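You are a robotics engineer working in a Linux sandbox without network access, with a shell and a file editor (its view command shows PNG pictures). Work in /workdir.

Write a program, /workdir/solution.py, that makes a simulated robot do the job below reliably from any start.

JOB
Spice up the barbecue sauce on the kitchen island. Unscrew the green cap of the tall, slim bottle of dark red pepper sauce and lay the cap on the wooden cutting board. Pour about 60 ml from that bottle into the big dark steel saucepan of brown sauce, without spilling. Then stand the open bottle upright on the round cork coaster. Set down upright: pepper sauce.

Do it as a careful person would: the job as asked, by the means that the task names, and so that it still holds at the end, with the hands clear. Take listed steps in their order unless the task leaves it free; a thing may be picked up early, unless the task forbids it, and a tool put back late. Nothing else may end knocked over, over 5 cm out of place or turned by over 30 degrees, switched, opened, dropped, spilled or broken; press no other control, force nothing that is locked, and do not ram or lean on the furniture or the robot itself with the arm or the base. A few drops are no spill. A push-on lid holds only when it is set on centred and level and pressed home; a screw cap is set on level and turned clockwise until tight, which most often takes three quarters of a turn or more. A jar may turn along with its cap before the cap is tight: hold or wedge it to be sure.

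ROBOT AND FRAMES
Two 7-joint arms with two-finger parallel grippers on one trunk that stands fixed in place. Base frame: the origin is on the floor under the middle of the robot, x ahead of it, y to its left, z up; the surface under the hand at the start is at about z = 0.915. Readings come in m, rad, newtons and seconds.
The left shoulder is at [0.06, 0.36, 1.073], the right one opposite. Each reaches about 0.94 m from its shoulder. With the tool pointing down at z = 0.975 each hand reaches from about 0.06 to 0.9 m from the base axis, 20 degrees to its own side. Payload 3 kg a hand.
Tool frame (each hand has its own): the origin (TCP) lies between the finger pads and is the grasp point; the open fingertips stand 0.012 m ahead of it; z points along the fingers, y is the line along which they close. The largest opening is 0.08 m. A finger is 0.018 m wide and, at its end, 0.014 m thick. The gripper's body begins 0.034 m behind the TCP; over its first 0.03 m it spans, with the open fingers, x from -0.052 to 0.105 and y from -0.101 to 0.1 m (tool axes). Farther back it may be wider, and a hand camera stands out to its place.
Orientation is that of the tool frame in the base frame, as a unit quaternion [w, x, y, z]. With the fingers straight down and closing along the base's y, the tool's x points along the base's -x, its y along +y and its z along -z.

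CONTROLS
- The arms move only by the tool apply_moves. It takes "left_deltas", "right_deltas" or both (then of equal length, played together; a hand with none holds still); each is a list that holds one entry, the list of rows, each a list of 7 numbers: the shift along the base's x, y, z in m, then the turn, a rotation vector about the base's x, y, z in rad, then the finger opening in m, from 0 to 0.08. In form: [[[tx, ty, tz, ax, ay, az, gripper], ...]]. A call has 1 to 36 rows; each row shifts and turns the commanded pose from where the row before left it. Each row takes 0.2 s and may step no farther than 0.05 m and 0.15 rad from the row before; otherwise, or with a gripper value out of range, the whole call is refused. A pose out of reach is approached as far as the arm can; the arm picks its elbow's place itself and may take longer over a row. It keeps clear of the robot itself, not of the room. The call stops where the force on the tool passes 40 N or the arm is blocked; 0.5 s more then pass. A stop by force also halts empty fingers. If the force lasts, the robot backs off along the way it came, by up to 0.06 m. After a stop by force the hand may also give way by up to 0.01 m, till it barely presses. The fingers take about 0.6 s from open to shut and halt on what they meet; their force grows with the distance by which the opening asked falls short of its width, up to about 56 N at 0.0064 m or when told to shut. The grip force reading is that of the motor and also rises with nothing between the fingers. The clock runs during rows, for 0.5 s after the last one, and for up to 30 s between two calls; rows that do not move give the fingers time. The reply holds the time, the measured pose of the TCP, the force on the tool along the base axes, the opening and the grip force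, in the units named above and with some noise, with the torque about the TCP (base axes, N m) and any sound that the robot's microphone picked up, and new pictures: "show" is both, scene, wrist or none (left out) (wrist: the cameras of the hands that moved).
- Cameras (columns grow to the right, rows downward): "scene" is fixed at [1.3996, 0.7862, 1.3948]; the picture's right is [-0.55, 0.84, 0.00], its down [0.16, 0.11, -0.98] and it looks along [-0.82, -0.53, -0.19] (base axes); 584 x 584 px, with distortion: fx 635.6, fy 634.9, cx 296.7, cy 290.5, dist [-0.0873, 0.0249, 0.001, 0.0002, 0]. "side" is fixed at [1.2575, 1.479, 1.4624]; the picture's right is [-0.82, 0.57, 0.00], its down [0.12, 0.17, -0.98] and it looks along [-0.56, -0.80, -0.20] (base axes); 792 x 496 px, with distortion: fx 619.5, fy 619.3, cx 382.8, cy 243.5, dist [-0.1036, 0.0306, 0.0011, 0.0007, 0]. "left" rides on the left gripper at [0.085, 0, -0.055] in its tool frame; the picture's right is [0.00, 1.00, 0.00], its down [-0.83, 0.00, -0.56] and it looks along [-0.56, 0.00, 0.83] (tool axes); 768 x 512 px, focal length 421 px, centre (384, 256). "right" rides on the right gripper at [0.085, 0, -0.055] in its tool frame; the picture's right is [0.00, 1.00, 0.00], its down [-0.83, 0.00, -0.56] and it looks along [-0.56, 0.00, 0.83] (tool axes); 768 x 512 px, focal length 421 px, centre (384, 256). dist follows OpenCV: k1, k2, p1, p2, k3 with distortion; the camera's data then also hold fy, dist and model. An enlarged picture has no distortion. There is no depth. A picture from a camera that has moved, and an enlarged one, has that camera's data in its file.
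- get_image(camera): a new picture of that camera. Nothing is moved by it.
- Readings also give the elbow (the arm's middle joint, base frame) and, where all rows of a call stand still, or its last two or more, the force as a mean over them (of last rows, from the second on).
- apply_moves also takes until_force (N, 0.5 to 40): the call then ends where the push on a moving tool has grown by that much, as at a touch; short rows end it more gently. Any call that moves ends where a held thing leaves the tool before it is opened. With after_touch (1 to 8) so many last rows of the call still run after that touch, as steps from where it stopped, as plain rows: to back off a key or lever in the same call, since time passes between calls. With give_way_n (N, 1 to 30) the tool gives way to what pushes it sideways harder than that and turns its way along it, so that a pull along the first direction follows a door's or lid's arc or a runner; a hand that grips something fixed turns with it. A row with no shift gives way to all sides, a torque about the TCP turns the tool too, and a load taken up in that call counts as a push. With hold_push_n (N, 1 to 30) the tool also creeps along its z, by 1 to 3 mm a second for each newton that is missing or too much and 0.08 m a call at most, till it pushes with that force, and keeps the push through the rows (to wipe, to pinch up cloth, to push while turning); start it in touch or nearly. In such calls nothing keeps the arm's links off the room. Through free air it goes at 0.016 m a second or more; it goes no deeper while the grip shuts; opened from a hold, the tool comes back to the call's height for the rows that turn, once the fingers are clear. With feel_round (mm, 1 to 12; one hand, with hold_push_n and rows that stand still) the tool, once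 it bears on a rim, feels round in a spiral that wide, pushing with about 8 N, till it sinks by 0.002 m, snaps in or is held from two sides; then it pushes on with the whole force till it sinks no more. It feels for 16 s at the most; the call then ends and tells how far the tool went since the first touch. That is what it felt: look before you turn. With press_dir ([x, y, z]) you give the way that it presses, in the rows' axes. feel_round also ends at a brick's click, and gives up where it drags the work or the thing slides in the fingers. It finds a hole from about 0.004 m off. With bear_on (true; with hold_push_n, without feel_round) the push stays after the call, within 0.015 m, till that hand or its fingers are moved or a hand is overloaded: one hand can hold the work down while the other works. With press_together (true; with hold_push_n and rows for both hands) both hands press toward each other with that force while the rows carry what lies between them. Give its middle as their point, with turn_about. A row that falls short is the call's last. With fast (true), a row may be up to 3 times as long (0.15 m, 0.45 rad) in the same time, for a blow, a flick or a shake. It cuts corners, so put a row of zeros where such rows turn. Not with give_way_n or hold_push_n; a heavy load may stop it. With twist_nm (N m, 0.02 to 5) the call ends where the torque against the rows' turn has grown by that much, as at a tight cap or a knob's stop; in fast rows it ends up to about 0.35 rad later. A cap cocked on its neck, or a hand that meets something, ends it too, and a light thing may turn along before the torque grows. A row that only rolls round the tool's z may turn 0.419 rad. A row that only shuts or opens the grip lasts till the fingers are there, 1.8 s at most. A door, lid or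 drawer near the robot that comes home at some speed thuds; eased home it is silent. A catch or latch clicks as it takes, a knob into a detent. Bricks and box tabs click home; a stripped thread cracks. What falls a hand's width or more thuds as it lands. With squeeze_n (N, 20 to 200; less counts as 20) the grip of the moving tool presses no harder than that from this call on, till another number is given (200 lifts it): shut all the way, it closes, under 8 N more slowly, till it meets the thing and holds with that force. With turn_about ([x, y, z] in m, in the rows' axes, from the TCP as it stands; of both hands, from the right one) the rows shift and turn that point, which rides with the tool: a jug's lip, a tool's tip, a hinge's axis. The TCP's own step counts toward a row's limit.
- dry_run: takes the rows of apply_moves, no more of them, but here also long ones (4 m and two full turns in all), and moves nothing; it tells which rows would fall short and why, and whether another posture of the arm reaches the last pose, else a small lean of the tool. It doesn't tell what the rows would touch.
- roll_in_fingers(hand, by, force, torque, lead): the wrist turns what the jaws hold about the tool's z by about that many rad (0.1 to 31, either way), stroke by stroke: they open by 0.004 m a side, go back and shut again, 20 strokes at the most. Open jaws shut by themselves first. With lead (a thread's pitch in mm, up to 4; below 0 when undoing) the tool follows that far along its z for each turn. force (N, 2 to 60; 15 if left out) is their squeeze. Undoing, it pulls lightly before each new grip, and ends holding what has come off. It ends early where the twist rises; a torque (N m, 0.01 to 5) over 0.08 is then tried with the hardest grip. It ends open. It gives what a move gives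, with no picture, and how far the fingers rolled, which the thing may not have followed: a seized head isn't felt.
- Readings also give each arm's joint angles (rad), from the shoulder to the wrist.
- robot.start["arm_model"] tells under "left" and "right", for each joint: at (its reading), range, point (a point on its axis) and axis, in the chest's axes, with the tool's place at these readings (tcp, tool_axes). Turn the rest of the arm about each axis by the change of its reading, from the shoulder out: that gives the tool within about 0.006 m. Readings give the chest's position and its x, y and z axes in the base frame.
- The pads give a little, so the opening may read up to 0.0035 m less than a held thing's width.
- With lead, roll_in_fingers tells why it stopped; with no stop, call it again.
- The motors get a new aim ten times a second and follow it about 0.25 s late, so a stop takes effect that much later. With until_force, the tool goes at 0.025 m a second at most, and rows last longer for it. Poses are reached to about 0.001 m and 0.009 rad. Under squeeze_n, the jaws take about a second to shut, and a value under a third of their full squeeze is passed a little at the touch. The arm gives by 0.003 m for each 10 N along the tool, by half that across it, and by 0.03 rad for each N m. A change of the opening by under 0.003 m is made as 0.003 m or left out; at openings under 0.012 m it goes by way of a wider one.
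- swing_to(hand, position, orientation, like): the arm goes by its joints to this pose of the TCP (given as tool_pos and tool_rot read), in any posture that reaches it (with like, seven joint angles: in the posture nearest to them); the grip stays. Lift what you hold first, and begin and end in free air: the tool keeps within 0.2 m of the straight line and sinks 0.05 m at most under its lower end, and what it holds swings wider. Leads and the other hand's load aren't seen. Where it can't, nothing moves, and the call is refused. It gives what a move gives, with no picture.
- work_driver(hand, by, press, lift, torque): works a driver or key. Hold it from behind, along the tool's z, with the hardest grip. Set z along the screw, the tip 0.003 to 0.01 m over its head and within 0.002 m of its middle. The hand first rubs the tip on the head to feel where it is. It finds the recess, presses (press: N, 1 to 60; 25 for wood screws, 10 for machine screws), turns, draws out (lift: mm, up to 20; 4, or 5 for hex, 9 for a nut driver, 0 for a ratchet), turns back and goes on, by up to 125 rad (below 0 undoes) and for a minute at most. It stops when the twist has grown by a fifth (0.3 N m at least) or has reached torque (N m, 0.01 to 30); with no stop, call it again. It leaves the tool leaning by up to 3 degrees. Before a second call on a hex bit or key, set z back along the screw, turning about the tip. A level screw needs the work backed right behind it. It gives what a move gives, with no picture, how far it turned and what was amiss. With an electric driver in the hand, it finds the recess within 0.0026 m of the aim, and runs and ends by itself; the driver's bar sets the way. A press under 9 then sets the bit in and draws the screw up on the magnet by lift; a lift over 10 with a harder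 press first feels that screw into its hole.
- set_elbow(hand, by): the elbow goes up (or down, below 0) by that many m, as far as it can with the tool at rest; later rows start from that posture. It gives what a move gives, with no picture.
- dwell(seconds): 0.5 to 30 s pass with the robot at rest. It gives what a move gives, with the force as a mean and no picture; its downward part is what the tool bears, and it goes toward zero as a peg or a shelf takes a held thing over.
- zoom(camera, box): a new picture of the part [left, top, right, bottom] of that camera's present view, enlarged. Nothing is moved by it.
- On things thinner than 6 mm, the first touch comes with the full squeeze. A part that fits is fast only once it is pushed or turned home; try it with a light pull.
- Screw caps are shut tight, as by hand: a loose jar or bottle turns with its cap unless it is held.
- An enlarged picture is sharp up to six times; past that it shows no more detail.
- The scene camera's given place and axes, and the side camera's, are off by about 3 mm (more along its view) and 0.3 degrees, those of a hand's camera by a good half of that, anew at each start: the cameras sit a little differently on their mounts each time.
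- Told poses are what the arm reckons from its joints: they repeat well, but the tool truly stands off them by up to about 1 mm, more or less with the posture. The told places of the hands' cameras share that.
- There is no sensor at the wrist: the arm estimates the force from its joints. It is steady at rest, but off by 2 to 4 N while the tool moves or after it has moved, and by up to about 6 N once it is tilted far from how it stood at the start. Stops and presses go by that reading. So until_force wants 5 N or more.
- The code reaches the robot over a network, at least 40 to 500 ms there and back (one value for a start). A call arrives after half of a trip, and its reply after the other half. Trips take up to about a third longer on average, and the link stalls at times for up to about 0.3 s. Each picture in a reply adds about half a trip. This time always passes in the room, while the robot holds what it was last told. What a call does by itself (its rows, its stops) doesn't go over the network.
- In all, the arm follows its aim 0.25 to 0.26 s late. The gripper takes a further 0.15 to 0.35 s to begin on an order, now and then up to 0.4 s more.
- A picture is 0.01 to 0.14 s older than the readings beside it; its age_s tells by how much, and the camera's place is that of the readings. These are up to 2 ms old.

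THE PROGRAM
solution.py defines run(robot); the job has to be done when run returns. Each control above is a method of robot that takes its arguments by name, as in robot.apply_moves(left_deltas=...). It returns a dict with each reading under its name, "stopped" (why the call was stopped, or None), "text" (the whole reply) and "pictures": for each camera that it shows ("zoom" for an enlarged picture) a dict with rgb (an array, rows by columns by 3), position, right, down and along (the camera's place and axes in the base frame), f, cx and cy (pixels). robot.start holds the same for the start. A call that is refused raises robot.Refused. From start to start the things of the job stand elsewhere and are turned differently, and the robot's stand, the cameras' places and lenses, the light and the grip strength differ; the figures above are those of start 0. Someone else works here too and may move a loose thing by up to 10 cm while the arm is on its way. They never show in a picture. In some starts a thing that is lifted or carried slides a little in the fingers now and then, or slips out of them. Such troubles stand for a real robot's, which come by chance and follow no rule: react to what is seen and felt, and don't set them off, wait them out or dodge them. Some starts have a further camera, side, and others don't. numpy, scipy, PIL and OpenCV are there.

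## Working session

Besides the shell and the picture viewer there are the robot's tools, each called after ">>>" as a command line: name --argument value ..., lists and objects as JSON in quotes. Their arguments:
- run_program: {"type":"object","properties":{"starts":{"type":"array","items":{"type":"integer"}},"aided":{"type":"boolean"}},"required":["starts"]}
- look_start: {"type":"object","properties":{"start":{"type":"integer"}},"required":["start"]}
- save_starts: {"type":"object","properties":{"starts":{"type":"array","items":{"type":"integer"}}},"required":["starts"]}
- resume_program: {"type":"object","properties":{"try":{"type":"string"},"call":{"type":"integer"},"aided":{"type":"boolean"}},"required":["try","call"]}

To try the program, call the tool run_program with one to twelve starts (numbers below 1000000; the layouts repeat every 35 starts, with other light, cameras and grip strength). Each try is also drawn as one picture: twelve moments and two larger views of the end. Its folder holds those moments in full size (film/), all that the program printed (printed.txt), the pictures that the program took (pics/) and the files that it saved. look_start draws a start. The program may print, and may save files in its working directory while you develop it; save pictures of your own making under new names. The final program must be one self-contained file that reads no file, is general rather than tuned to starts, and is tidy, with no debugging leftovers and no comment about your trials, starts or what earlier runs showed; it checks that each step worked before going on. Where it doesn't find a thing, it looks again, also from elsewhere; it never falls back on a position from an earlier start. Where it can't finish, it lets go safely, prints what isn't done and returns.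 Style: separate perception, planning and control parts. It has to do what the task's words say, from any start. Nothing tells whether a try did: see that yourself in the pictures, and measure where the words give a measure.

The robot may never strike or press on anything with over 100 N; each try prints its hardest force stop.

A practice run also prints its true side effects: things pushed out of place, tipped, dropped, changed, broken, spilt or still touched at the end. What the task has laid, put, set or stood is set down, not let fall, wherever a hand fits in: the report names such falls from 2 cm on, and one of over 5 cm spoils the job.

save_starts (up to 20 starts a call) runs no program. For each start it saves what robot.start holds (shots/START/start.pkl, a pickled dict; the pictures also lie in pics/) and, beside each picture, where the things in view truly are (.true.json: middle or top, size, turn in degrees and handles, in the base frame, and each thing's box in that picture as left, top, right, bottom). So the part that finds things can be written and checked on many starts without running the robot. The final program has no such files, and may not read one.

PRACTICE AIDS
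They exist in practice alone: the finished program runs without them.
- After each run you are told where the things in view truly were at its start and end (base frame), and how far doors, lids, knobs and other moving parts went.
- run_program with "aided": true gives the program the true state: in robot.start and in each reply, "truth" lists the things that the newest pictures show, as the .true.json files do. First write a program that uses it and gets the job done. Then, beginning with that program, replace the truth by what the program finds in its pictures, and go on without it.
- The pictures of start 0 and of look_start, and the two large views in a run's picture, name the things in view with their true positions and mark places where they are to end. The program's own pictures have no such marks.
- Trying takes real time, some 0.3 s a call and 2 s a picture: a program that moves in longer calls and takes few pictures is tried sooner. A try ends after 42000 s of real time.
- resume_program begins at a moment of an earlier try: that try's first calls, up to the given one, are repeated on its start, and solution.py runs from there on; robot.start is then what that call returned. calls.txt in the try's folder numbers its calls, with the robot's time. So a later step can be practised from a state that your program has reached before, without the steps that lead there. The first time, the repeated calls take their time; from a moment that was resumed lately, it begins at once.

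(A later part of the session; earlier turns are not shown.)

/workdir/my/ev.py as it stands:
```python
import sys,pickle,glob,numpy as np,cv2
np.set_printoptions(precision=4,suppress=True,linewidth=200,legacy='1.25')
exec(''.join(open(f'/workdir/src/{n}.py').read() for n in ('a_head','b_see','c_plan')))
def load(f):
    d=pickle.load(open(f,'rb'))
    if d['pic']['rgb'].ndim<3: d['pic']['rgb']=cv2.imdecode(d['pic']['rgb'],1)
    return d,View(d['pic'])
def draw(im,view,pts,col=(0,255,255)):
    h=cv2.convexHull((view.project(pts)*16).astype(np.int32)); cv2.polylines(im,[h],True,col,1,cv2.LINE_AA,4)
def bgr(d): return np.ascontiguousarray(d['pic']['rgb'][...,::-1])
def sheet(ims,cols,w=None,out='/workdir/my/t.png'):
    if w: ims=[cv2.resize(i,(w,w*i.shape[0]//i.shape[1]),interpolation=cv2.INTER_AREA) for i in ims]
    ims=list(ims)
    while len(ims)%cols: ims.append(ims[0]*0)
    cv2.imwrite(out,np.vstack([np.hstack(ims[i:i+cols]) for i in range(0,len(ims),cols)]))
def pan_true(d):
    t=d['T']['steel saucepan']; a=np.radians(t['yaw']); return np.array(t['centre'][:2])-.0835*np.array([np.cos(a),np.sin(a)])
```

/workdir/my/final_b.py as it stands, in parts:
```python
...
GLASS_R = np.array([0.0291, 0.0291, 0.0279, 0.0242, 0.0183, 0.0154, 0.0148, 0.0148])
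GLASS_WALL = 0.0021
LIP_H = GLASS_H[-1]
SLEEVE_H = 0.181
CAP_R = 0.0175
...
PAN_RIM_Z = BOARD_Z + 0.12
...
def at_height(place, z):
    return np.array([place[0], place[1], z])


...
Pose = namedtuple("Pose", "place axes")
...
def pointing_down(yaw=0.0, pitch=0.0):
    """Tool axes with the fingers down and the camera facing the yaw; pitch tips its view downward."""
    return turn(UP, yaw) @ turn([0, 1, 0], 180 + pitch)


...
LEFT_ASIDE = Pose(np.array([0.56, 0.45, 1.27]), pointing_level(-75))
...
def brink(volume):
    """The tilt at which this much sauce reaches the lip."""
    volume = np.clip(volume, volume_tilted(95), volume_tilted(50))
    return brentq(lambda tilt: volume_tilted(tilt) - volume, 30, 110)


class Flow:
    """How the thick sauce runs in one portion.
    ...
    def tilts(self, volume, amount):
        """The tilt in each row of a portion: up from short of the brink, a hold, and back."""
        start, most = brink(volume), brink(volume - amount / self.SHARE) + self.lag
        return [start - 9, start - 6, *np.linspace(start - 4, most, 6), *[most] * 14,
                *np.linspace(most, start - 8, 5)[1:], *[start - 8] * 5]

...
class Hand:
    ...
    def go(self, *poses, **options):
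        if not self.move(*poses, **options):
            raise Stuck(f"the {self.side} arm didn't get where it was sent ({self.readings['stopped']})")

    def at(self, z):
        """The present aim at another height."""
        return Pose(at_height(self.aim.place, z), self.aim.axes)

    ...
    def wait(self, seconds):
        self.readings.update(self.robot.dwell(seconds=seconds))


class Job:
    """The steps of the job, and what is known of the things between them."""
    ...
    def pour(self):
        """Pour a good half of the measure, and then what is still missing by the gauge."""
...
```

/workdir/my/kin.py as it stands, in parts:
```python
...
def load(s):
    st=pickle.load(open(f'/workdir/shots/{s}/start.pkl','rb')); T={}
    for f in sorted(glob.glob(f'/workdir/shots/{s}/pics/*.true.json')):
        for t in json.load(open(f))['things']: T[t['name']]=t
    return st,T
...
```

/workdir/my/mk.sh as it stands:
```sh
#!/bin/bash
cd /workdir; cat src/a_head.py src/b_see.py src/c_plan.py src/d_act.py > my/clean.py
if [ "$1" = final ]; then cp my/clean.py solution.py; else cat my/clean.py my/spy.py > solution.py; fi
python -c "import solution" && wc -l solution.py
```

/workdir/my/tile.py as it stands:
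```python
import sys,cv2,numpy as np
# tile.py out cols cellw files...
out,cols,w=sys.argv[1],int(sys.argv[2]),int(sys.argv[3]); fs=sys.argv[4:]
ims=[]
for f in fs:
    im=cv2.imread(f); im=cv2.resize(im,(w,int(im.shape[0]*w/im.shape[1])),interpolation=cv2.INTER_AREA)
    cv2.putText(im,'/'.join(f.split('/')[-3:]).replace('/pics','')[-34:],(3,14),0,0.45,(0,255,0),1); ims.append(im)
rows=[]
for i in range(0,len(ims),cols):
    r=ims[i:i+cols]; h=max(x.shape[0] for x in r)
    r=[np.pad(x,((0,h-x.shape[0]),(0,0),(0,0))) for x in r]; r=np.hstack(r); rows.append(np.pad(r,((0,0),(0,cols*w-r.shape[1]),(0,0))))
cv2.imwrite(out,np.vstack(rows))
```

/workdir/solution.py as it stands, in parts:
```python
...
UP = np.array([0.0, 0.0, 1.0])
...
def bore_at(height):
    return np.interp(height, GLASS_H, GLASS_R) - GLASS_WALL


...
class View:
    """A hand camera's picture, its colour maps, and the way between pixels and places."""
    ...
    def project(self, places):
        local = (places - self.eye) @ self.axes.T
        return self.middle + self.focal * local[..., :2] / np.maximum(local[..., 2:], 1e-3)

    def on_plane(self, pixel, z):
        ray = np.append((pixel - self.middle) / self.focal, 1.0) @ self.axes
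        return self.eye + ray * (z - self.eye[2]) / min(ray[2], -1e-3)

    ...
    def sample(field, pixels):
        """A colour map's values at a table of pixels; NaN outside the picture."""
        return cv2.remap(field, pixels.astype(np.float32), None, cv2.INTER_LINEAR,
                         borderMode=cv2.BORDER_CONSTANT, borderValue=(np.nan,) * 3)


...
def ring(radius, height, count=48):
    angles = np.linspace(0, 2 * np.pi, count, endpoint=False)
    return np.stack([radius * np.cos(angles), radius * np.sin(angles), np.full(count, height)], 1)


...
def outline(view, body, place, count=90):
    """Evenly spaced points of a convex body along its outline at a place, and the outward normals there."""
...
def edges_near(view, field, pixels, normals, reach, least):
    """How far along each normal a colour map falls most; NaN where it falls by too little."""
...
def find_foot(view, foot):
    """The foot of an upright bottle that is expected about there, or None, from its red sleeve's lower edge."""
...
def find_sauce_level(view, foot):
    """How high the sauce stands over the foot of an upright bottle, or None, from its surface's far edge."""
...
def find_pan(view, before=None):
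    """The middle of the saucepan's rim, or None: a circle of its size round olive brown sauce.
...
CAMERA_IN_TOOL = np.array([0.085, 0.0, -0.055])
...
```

>>> resume_program --try "014_start7250" --call 44

```text
start 7250: the program ran to its end; ended at 160 s after 16 calls; force stops 0; side effects: spilled 65 ml or g; pepper sauce is still touched; something was spilt; picture: runs/029_start7250/film.png
truly, at the start (base frame, m): pepper sauce bottle middle [0.256, 0.044, 1.041], turned 85.0 degrees; wooden cutting board middle [0.438, 0.349, 0.926], turned 90.0 degrees; steel saucepan middle [0.353, 0.383, 1.011], turned -169.0 degrees; cork coaster middle [0.363, -0.309, 0.919], turned -161.0 degrees; lid middle [0.363, 0.013, 1.127], turned 94.0 degrees; tomato middle [0.541, 0.171, 0.97]; lid middle [0.256, 0.044, 1.156], turned 85.0 degrees; cookbook cover middle [0.501, -0.311, 1.047], turned to 0.0 degrees (shut 0.0, open 175.0); first chapters of the cookbook middle [0.496, -0.312, 1.046], turned to 0.0 degrees (shut 0.0, open 165.0); cookbook middle [0.488, -0.313, 1.052], turned 93.0 degrees; banded bunch of collard greens middle [0.413, -0.489, 1.115], turned 90.0 degrees; wooden spoon middle [0.426, 0.193, 0.944], turned -157.0 degrees; teaspoon middle [0.641, 0.357, 0.955], turned -124.0 degrees; glass measuring jug middle [0.411, -0.11, 0.978], turned 95.0 degrees; mustard ramekin middle [0.656, 0.377, 0.941], turned 90.0 degrees; empty ramekin middle [0.676, 0.115, 0.941], turned 90.0 degrees
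truly, at the end (base frame, m): pepper sauce bottle middle [0.775, 0.617, 1.262], turned 149.0 degrees; wooden cutting board middle [0.438, 0.349, 0.926], turned 90.0 degrees; steel saucepan middle [0.353, 0.383, 1.011], turned -169.0 degrees; cork coaster middle [0.363, -0.309, 0.919], turned -161.0 degrees; lid middle [0.363, 0.013, 1.127], turned 94.0 degrees; whiskey bottle middle [0.363, 0.013, 1.025], turned 94.0 degrees; lid middle [0.322, 0.218, 0.952], turned -39.0 degrees; teaspoon middle [0.641, 0.357, 0.955], turned -124.0 degrees; mustard ramekin middle [0.656, 0.377, 0.941], turned 90.0 degrees; wooden spoon middle [0.426, 0.193, 0.944], turned -157.0 degrees; red spatula middle [0.478, 0.54, 0.944], turned 180.0 degrees; tomato middle [0.541, 0.171, 0.97]; glass measuring jug middle [0.411, -0.11, 0.978], turned 95.0 degrees
truly, parts that move: cookbook cover turns from 0 (shut) to 175 (open) degrees: 0 at the start, 0 to 0 on the way, 0 at the end; first chapters of the cookbook turns from 0 (shut) to 165 (open) degrees: 0 at the start, 0 to 0 on the way, 0 at the end
level 0.1345 303.5
level 0.1178 265.2
level 0.1089 244.9
Poured 59 ml.
```

```bash
cd /workdir && cp my/final_b.py solution.py; python - <<'EOF'
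import json,glob
seen=set()
for f in sorted(glob.glob('shots/*/*.true.json')+glob.glob('shots/*/pics/*.true.json'))[:400]:
    d=json.load(open(f))
    L=d if isinstance(d,list) else d.get('things',d)
    for t in L:
        if 'pepper' in t['name'] or 'jug' in t['name']:
            k=(t['name'],tuple(t['size']))
            if k not in seen: seen.add(k); print(f,t)
EOF
grep -h "pass_to_left apply l" runs/014_start7250/log.txt | cut -c1-200; ls runs/029_start7250/pics
```

```text
shots/0/pics/000_left.true.json {'name': 'pepper sauce bottle', 'centre': [0.255, -0.039, 1.041], 'size': [0.058, 0.058, 0.253], 'yaw': 90.0, 'tilt': 0, 'foot_top_z': [0.915, 1.168]}
shots/0/pics/000_left.true.json {'name': 'glass measuring jug', 'centre': [0.411, -0.16, 0.978], 'size': [0.134, 0.149, 0.125], 'yaw': 95.0, 'tilt': 0, 'foot_top_z': [0.915, 1.04], 'box': [0, 0, 69, 80]}
#21   41.0 pass_to_left apply l p[0.4017, 0.0053, 1.2841] q[0.21, -0.33, 0.14, 2.31, 1.61, 1.6, 1.16] F[-1.5, -1.3, 1.4] w0.08 g0.1 
#23   42.5 pass_to_left apply l p[0.3978, -0.0047, 1.2744] q[0.22, -0.32, 0.16, 2.32, 1.62, 1.57, 1.14] F[-1.0, -2.5, 1.5] w0.08 g0.1 
#24   45.4 pass_to_left apply l p[0.3814, -0.0494, 1.2749] q[0.27, -0.31, 0.23, 2.3, 1.69, 1.47, 1.14] F[-2.0, -2.1, -0.1] w0.08 g0.1 
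#25   47.3 pass_to_left apply l p[0.3811, -0.0497, 1.2749] q[0.27, -0.31, 0.23, 2.3, 1.69, 1.47, 1.14] F[-2.4, -1.6, 0.5] w0.0559 g48.0 
063_left.json
063_left.png
065_right.json
065_right.png
070_left.json
070_left.png
073_right.json
073_right.png
078_left.json
078_left.png
```

```bash
cd /workdir && python my/tile.py my/t.png 2 768 runs/029_start7250/pics/063_left.png runs/029_start7250/pics/078_left.png
```

```text
(no output)
```

View /workdir/my/t.png

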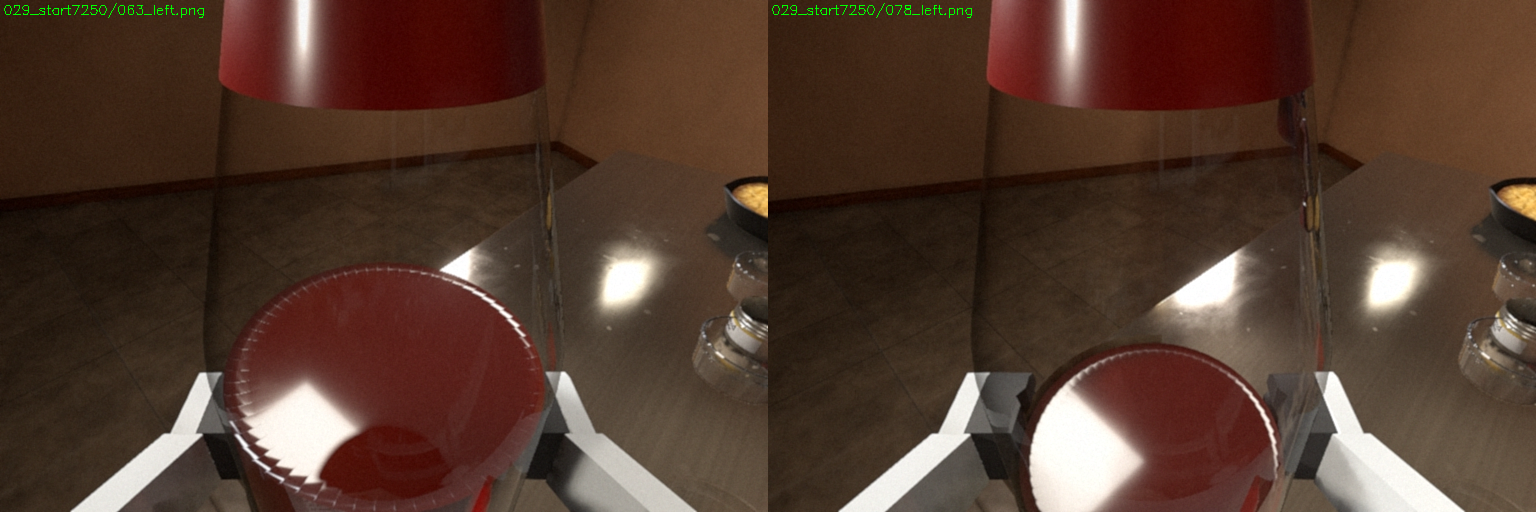

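```bash
cd /workdir && python - <<'EOF'
import json, numpy as np, cv2
from solution import *
from scipy.optimize import least_squares
def load(p):
    d=json.load(open(p+'.json')); d=d.get('camera',d) if isinstance(d.get('camera'),dict) else d
    d['rgb']=cv2.imread(p+'.png')[...,::-1]; return d
for run,names in (('029_start7250',('063','070','078')),('028_start4144',('061','068','076'))):
  for n in names:
    d=load(f'runs/{run}/pics/{n}_left'); v=View(d)
    A=np.array([[0,1,0],[-.829,0,-.559],[-.559,0,.829]])
    R=v.axes.T@A; tcp=v.eye-R@CAMERA_IN_TOOL
    foot=find_foot(v,tcp-0.104*UP); lv=find_sauce_level(v,foot)
    body=ring(bore_at(lv),0,96); pts,nm=outline(v,body,foot+lv*UP,180); px=v.project(foot+lv*UP+pts)
    off,vis=edges_near(v,v.red,px,nm,8,0.35); ok=np.isfinite(off); tg=(px+off[:,None]*nm)[ok]
    def res(p): return np.array([np.linalg.norm((v.on_plane(t,foot[2]+p[0])-foot-p[2]*R[:,1])[:2])-p[1] for t in tg])*1e3
    s=least_squares(res,[lv,bore_at(lv),0],loss='cauchy',f_scale=.2)
    print(run,n,'foot in tool',np.round((foot-tcp)@R*1e3,1),'level',round(lv,4),'bore',round(bore_at(lv),4),'free fit',np.round(s.x,4),ok.sum(),np.round(np.median(abs(s.fun)),2))
EOF
```

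```text
029_start7250 063 foot in tool [-105.1    0.3   -1.9] level 0.1345 bore 0.027 free fit [ 0.1343  0.0272 -0.    ] 145 0.12
029_start7250 070 foot in tool [-105.1    0.7   -2.1] level 0.1178 bore 0.027 free fit [ 0.1177  0.0271 -0.0003] 101 0.07
029_start7250 078 foot in tool [-1.051e+02  1.000e-01 -2.600e+00] level 0.1089 bore 0.027 free fit [ 0.1089  0.027  -0.    ] 83 0.06
028_start4144 061 foot in tool [-107.6   -0.2   -2.4] level 0.1602 bore 0.0221 free fit [ 0.1603  0.0223 -0.0002] 154 0.15
028_start4144 068 foot in tool [-107.7   -0.2   -1.2] level 0.14 bore 0.0267 free fit [0.14   0.0264 0.0002] 177 0.23
028_start4144 076 foot in tool [-107.7   -0.8   -1.2] level 0.1311 bore 0.027 free fit [0.1318 0.0265 0.0004] 135 0.32
```

```bash
cd /workdir && cp my/final_b.py solution.py && cat >> solution.py <<'EOF'


def run(robot):
    global volume_upright
    import pickle
    job = Job(robot); job.left.opening = 0
    job.pan = np.array([0.437, 0.403, PAN_RIM_Z])
    vu = volume_upright
    def volume_upright(level):
        print('level', round(level, 4), round(vu(level), 1)); return vu(level)
    pose = Pose(np.array([0.33, 0.20, 1.25]), pointing_down(63, -20))
    def shot(n):
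        job.right.go(job.right.at(1.33), Pose(at_height(pose.place, 1.33), pose.axes), pose); job.right.wait(3)
        p = robot.get_image(camera='right')['pictures']['right']
        px = View(p).project(np.array([0.437, 0.403, PAN_RIM_Z]) + ring(0.1, 0))
        box = [int(max(px[:, 0].min(), 0)), int(max(px[:, 1].min(), 0)), int(min(px[:, 0].max(), 767)), int(min(px[:, 1].max(), 511))]
        z = robot.zoom(camera='right', box=box)['pictures']['zoom']
        pickle.dump((p, z), open(f'pan{n}.pkl', 'wb'))
        job.right.go(job.right.at(1.33))
    shot(0)
    for i in range(3):
        job.pour()
        job.left.go(LEFT_ASIDE, pace=0.02)
        shot(i + 1)
EOF
```

```text
(no output)
```

>>> resume_program --try "014_start7250" --call 44

```text
start 7250: the program ran to its end; ended at 333 s after 102 calls; force stops 0; side effects: pepper sauce is still touched; picture: runs/030_start7250/film.png
truly, at the start (base frame, m): pepper sauce bottle middle [0.256, 0.044, 1.041], turned 85.0 degrees; wooden cutting board middle [0.438, 0.349, 0.926], turned 90.0 degrees; steel saucepan middle [0.353, 0.383, 1.011], turned -169.0 degrees; cork coaster middle [0.363, -0.309, 0.919], turned -161.0 degrees; lid middle [0.363, 0.013, 1.127], turned 94.0 degrees; tomato middle [0.541, 0.171, 0.97]; lid middle [0.256, 0.044, 1.156], turned 85.0 degrees; cookbook cover middle [0.501, -0.311, 1.047], turned to 0.0 degrees (shut 0.0, open 175.0); first chapters of the cookbook middle [0.496, -0.312, 1.046], turned to 0.0 degrees (shut 0.0, open 165.0); cookbook middle [0.488, -0.313, 1.052], turned 93.0 degrees; banded bunch of collard greens middle [0.413, -0.489, 1.115], turned 90.0 degrees; wooden spoon middle [0.426, 0.193, 0.944], turned -157.0 degrees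; teaspoon middle [0.641, 0.357, 0.955], turned -124.0 degrees; glass measuring jug middle [0.411, -0.11, 0.978], turned 95.0 degrees; mustard ramekin middle [0.656, 0.377, 0.941], turned 90.0 degrees; empty ramekin middle [0.676, 0.115, 0.941], turned 90.0 degrees
truly, at the end (base frame, m): pepper sauce bottle middle [0.559, 0.451, 1.292], turned 120.0 degrees; wooden cutting board middle [0.438, 0.349, 0.926], turned 90.0 degrees; steel saucepan middle [0.353, 0.383, 1.011], turned -169.0 degrees; cork coaster middle [0.363, -0.309, 0.919], turned -161.0 degrees; lid middle [0.363, 0.013, 1.127], turned 94.0 degrees; teaspoon middle [0.641, 0.357, 0.955], turned -124.0 degrees; red spatula middle [0.478, 0.54, 0.944], turned 180.0 degrees; mustard ramekin middle [0.656, 0.377, 0.941], turned 90.0 degrees; lid middle [0.322, 0.218, 0.952], turned -39.0 degrees; whiskey bottle middle [0.363, 0.013, 1.025], turned 94.0 degrees; wooden spoon middle [0.426, 0.193, 0.944], turned -157.0 degrees; tomato middle [0.541, 0.171, 0.97]
truly, parts that move: cookbook cover turns from 0 (shut) to 175 (open) degrees: 0 at the start, 0 to 0 on the way, 0 at the end; first chapters of the cookbook turns from 0 (shut) to 165 (open) degrees: 0 at the start, 0 to 0 on the way, 0 at the end
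level 0.1349 304.5
level 0.1199 270.1
level 0.1103 248.0
Poured 56 ml.
level 0.1103 247.9
level 0.0959 215.2
level 0.0864 193.4
level 0.0837 187.0
Poured 61 ml.
level 0.0837 187.1
level 0.0729 162.3
level 0.0609 134.8
level 0.0574 126.8
Poured 60 ml.
```

```bash
cd /workdir && cp my/final_b.py solution.py && python - <<'EOF'
import pickle, cv2, numpy as np
ims=[]
for n in (0,3):
    p,z=pickle.load(open(f'runs/030_start7250/pan{n}.pkl','rb'))
    print(z['rgb'].shape, z['f'], z['position'])
    ims.append(z['rgb'][...,::-1])
cv2.imwrite('my/t.png',np.hstack([cv2.resize(i,(ims[0].shape[1],ims[0].shape[0])) for i in ims]))
EOF
```

```text
(512, 768, 3) 1475.1 [0.2835 0.1121 1.2727]
(512, 768, 3) 1475.1 [0.2856 0.1104 1.272 ]
```

View /workdir/my/t.png

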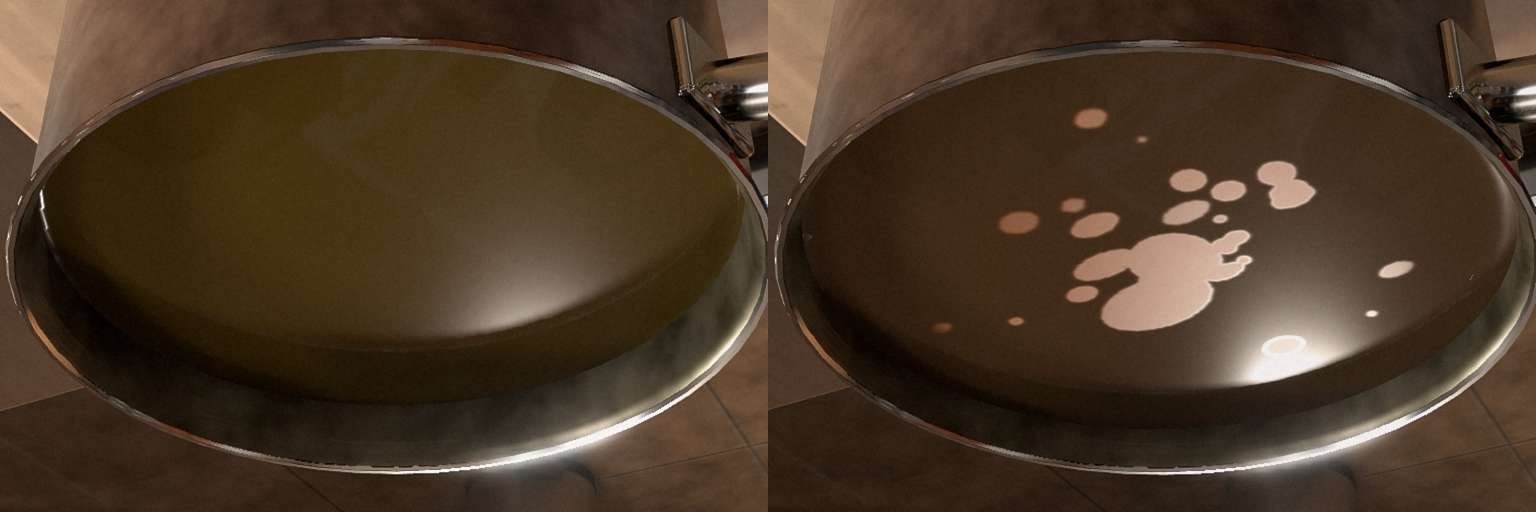

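```bash
cd /workdir && python - <<'EOF'
import pickle, cv2, numpy as np
from solution import *
from scipy.optimize import minimize
out=[]
for n in range(4):
    p,z=pickle.load(open(f'runs/030_start7250/pan{n}.pkl','rb'))
    v=View(z)
    # centre: brightest ring
    c0=find_pan(View(p),np.array([.437,.403,PAN_RIM_Z]))
    L=cv2.GaussianBlur(v.light,(0,0),2)
    def cost(q):
        c=np.array([q[0],q[1],PAN_RIM_Z]); f=lambda r: v.sample(L,v.project(c+ring(r,0,200))[None])
        return -np.nanmean(2*f(q[2])-f(q[2]+.004)-f(q[2]-.004))
    best=min((minimize(cost,[c0[0]+a,c0[1]+b,.096],method='Nelder-Mead',options=dict(xatol=1e-5,initial_simplex=np.array([c0[0]+a,c0[1]+b,.096])+np.vstack([np.zeros(3),np.eye(3)*.002]))) for a in(-.003,0,.003) for b in (-.003,0,.003)),key=lambda r:r.fun)
    c=np.array([*best.x[:2],PAN_RIM_Z]); print(n,best.x,best.fun)
    a0=np.arctan2(c[1]-v.eye[1],c[0]-v.eye[0]); A=a0+np.radians(np.linspace(-70,70,350)); H=np.linspace(0.005,-0.035,400)
    r=best.x[2]-0.0015
    P=c+np.stack(np.broadcast_arrays(r*np.cos(A)[None],r*np.sin(A)[None],H[:,None]),2)
    im=v.sample(v.colour,v.project(P)); out.append(np.nan_to_num(im))
    s=np.log((im[...,0]+8)/(im[...,2]+8))[:,120:330].mean(1); d=s[8:]-s[:-8]; k=100+d[100:].argmax()+4; print('level below rim',round(H[k]*1e3,2))
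cv2.imwrite('my/t.png',np.clip(255*(np.hstack(out)[...,::-1]/140)**.7,0,255).astype(np.uint8))
EOF
```

```text
0 [0.43538308 0.40231366 0.09859642] -0.9441158771514893
level below rim -23.17
1 [0.43533086 0.40228143 0.09856769] -0.9082841277122498
level below rim -19.56
2 [0.43519542 0.4022822  0.09855459] -0.923945426940918
level below rim -17.16
3 [0.43553317 0.40263939 0.09854817] -0.9188584685325623
level below rim -14.75
```

View /workdir/my/t.png

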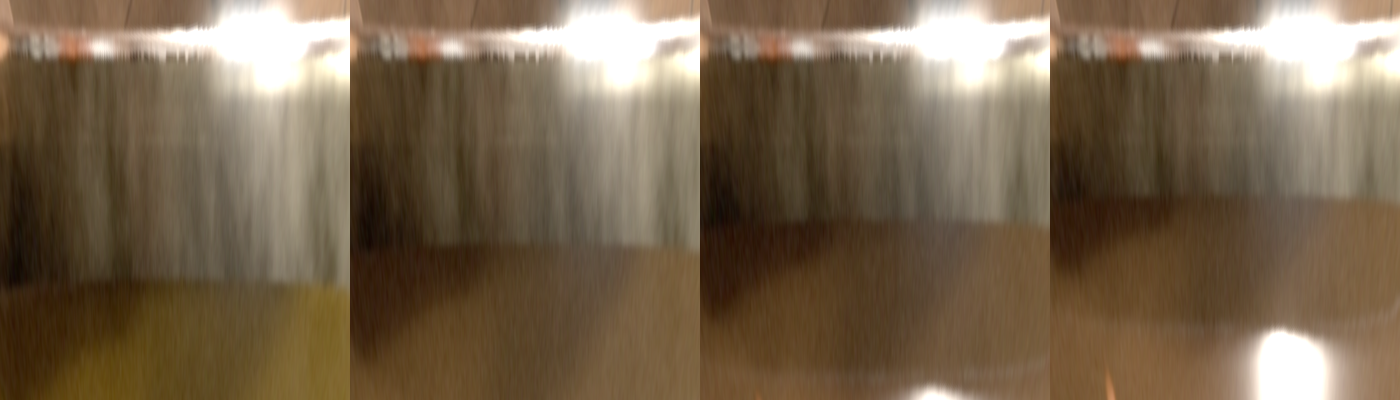

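```bash
cd /workdir && python - <<'EOF'
import re
a=open('src/a_head.py').read()
a=a.replace("GLASS_WALL = 0.0021\n","GLASS_WALL = 0.0021\nGAUGE_SCALE = 1.11e6  # millilitres for each cubic metre that the sauce is seen to fill\n")
open('src/a_head.py','w').write(a)
c=open('src/c_plan.py').read()
assert c.count('1e6')==2
open('src/c_plan.py','w').write(c.replace('1e6','GAUGE_SCALE'))
EOF
my/mk.sh final && cp solution.py my/final_c.py && diff my/final_b.py solution.py; awk 'length>120' solution.py
python - <<'EOF'
from solution import *
for v in (290,340,403):
    t=Flow().tilts(v,36); print(v, round(brink(v),1), round(max(t),1))
EOF
```

```text
972 solution.py
30a31
> GAUGE_SCALE = 1.11e6  # millilitres for each cubic metre that the sauce is seen to fill
525c526
<     return 1e6 * np.pi * np.mean(bore_at(heights) ** 2) * (level - GLASS_H[0])
---
>     return GAUGE_SCALE * np.pi * np.mean(bore_at(heights) ** 2) * (level - GLASS_H[0])
534c535
<     return 1e6 * areas.mean() * (LIP_H - GLASS_H[0])
---
>     return GAUGE_SCALE * areas.mean() * (LIP_H - GLASS_H[0])
290 83.0 86.6
340 81.1 84.9
403 77.0 82.5
```

>>> run_program --starts '[669256,845872]'

```text
start 669256: the program ran to its end; ended at 213 s after 89 calls; force stops 0; side effects: none; picture: runs/031_start669256/film.png
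truly, at the start (base frame, m): pepper sauce bottle middle [0.253, 0.056, 1.041], turned 168.0 degrees; wooden cutting board middle [0.438, 0.349, 0.926], turned 90.0 degrees; steel saucepan middle [0.353, 0.383, 1.011], turned -169.0 degrees; cork coaster middle [0.331, -0.296, 0.919], turned -133.0 degrees; lid middle [0.363, 0.013, 1.127], turned 94.0 degrees; lid middle [0.253, 0.056, 1.156], turned 168.0 degrees; glass measuring jug middle [0.411, -0.11, 0.978], turned 95.0 degrees; cookbook cover middle [0.501, -0.311, 1.047], turned to 0.0 degrees (shut 0.0, open 175.0); first chapters of the cookbook middle [0.496, -0.312, 1.046], turned to 0.0 degrees (shut 0.0, open 165.0); cookbook middle [0.488, -0.313, 1.052], turned 93.0 degrees; whiskey bottle middle [0.363, 0.013, 1.025], turned 94.0 degrees; salt ramekin middle [0.552, -0.083, 0.941], turned 90.0 degrees; honey dipper middle [0.578, -0.19, 0.962], turned 88.0 degrees; empty ramekin middle [0.532, 0.046, 0.941], turned 90.0 degrees; tomato middle [0.541, 0.171, 0.97]; wooden spoon middle [0.426, 0.193, 0.944], turned -157.0 degrees
truly, at the end (base frame, m): pepper sauce bottle middle [0.336, -0.297, 1.049], turned 69.0 degrees; wooden cutting board middle [0.438, 0.349, 0.926], turned 90.0 degrees; steel saucepan middle [0.353, 0.383, 1.011], turned -169.0 degrees; cork coaster middle [0.331, -0.296, 0.919], turned -134.0 degrees; banded bunch of collard greens middle [0.413, -0.489, 1.115], turned 90.0 degrees; cookbook middle [0.488, -0.313, 1.052], turned 93.0 degrees; first chapters of the cookbook middle [0.496, -0.312, 1.046], turned to 0.0 degrees (shut 0.0, open 165.0); cookbook cover middle [0.501, -0.311, 1.047], turned to 0.0 degrees (shut 0.0, open 175.0); lid middle [0.363, 0.013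, 1.127], turned 94.0 degrees; pig-shaped vase middle [0.387, -0.51, 1.03], turned 128.0 degrees; teaspoon middle [0.641, 0.357, 0.955], turned -124.0 degrees; red spatula middle [0.478, 0.54, 0.944], turned 180.0 degrees; mustard ramekin middle [0.656, 0.377, 0.941], turned 90.0 degrees; glass measuring jug middle [0.411, -0.11, 0.978], turned 95.0 degrees; tomato middle [0.541, 0.171, 0.97]; spice tin lid middle [0.275, -0.5, 0.921], turned 90.0 degrees
truly, parts that move: cookbook cover turns from 0 (shut) to 175 (open) degrees: 0 at the start, 0 to 0 on the way, 0 at the end; first chapters of the cookbook turns from 0 (shut) to 165 (open) degrees: 0 at the start, 0 to 0 on the way, 0 at the end
Poured 62 ml.

start 845872: the program ran to its end; ended at 211 s after 90 calls; force stops 0; side effects: none; picture: runs/031_start845872/film.png
truly, at the start (base frame, m): pepper sauce bottle middle [0.244, -0.199, 1.041], turned -97.0 degrees; wooden cutting board middle [0.438, 0.299, 0.926], turned 90.0 degrees; steel saucepan middle [0.353, 0.333, 1.011], turned -169.0 degrees; cork coaster middle [0.392, -0.328, 0.919], turned 11.0 degrees; banded bunch of collard greens middle [0.413, -0.539, 1.115], turned 90.0 degrees; lid middle [0.363, -0.037, 1.127], turned 94.0 degrees; cookbook middle [0.488, -0.363, 1.052], turned 93.0 degrees; cookbook cover middle [0.501, -0.36, 1.047], turned to 0.0 degrees (shut 0.0, open 175.0); first chapters of the cookbook middle [0.496, -0.362, 1.046], turned to 0.0 degrees (shut 0.0, open 165.0); lid middle [0.244, -0.199, 1.156], turned -97.0 degrees; pig-shaped vase middle [0.387, -0.56, 1.03], turned 128.0 degrees; whiskey bottle middle [0.363, -0.037, 1.025], turned 94.0 degrees
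truly, at the end (base frame, m): pepper sauce bottle middle [0.391, -0.33, 1.049], turned 165.0 degrees; wooden cutting board middle [0.438, 0.299, 0.926], turned 90.0 degrees; steel saucepan middle [0.353, 0.333, 1.011], turned -169.0 degrees; cork coaster middle [0.392, -0.328, 0.919], turned 11.0 degrees; banded bunch of collard greens middle [0.413, -0.539, 1.115], turned 90.0 degrees; cookbook middle [0.488, -0.363, 1.052], turned 93.0 degrees; first chapters of the cookbook middle [0.496, -0.362, 1.046], turned to 0.0 degrees (shut 0.0, open 165.0); cookbook cover middle [0.501, -0.36, 1.047], turned to 0.0 degrees (shut 0.0, open 175.0); lid middle [0.363, -0.037, 1.127], turned 94.0 degrees; red spatula middle [0.478, 0.49, 0.944], turned 180.0 degrees; pig-shaped vase middle [0.387, -0.56, 1.03], turned 128.0 degrees; glass measuring jug middle [0.411, -0.16, 0.978], turned 95.0 degrees; teaspoon middle [0.641, 0.307, 0.955], turned -124.0 degrees; mustard ramekin middle [0.655, 0.327, 0.941], turned 90.0 degrees; honey dipper middle [0.578, -0.239, 0.962], turned 88.0 degrees; whiskey bottle middle [0.363, -0.037, 1.025], turned 94.0 degrees
truly, parts that move: cookbook cover turns from 0 (shut) to 175 (open) degrees: 0 at the start, 0 to 0 on the way, 0 at the end; first chapters of the cookbook turns from 0 (shut) to 165 (open) degrees: 0 at the start, 0 to 0 on the way, 0 at the end
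Poured 62 ml.
```

```bash
cd /workdir; python my/check.py 'runs/031*' my/check031.png; cat my/check.py
```

```text
# sheet per run: cap after laying | last pan view | level before | level after | end
exec(open('/workdir/my/ev.py').read())
import json
def loadp(f):
    p=json.load(open(f[:-4]+'.json')); p['rgb']=cv2.imread(f)[...,::-1]; return p,View(p)
ims=[]
for run in sorted(glob.glob(sys.argv[1])):
    fs=[f for f in sorted(glob.glob(run+'/pics/*.png')) if '/000_' not in f]
    J={f:json.load(open(f[:-4]+'.json')) for f in fs}
    g=[f for f in fs if 'left' in f and J[f]['along'][2]>-.7 and J[f]['position'][1]>.2]
    if not g: continue
    cap=[f for f in fs if 'right' in f and f<g[0] and J[f]['position'][2]<1.22 and J[f]['position'][1]>.02][-1]
    lastpan=[f for f in fs if 'right' in f and f<g[-1]][-2]
    row=[]
    for f in (cap,lastpan,g[0],g[-1],fs[-1]): row.append(cv2.imread(f))
    cv2.putText(row[0],run.split('start')[1],(10,50),0,1.6,(0,255,255),4); ims+=row
sheet(ims,5,270,sys.argv[2])
```

View /workdir/my/check031.png

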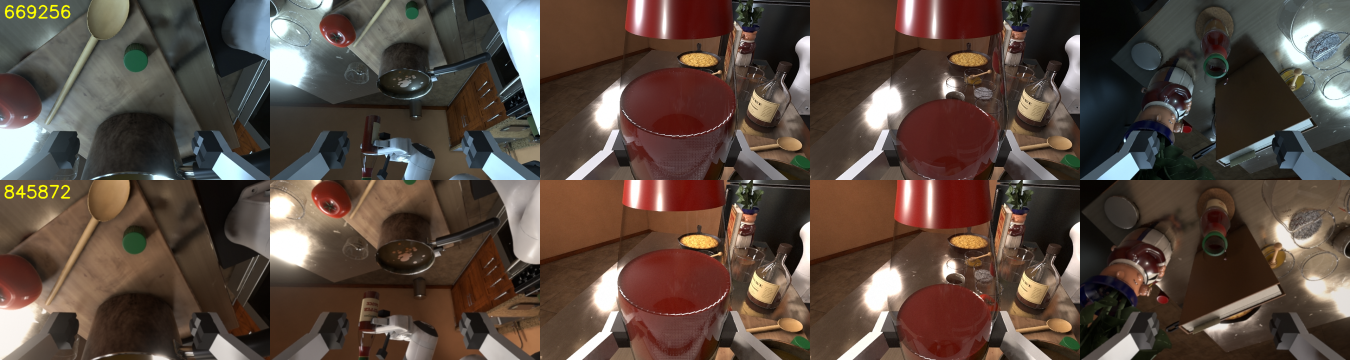

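```bash
cd /workdir && python - <<'EOF'
import glob,random
used=[int(d.split('start')[1]) for d in glob.glob('runs/02[56]_*')+glob.glob('runs/031_*')]
left=sorted(set(range(35))-{u%35 for u in used}); print(left)
random.seed(5); print([random.randrange(300,25000)*35+l for l in left])
EOF
```

```text
[16, 17, 18, 19, 23, 25, 28, 29, 31, 32, 33, 34]
[724901, 303467, 861228, 421699, 802363, 859065, 758303, 618409, 43781, 544527, 296133, 754809]
```

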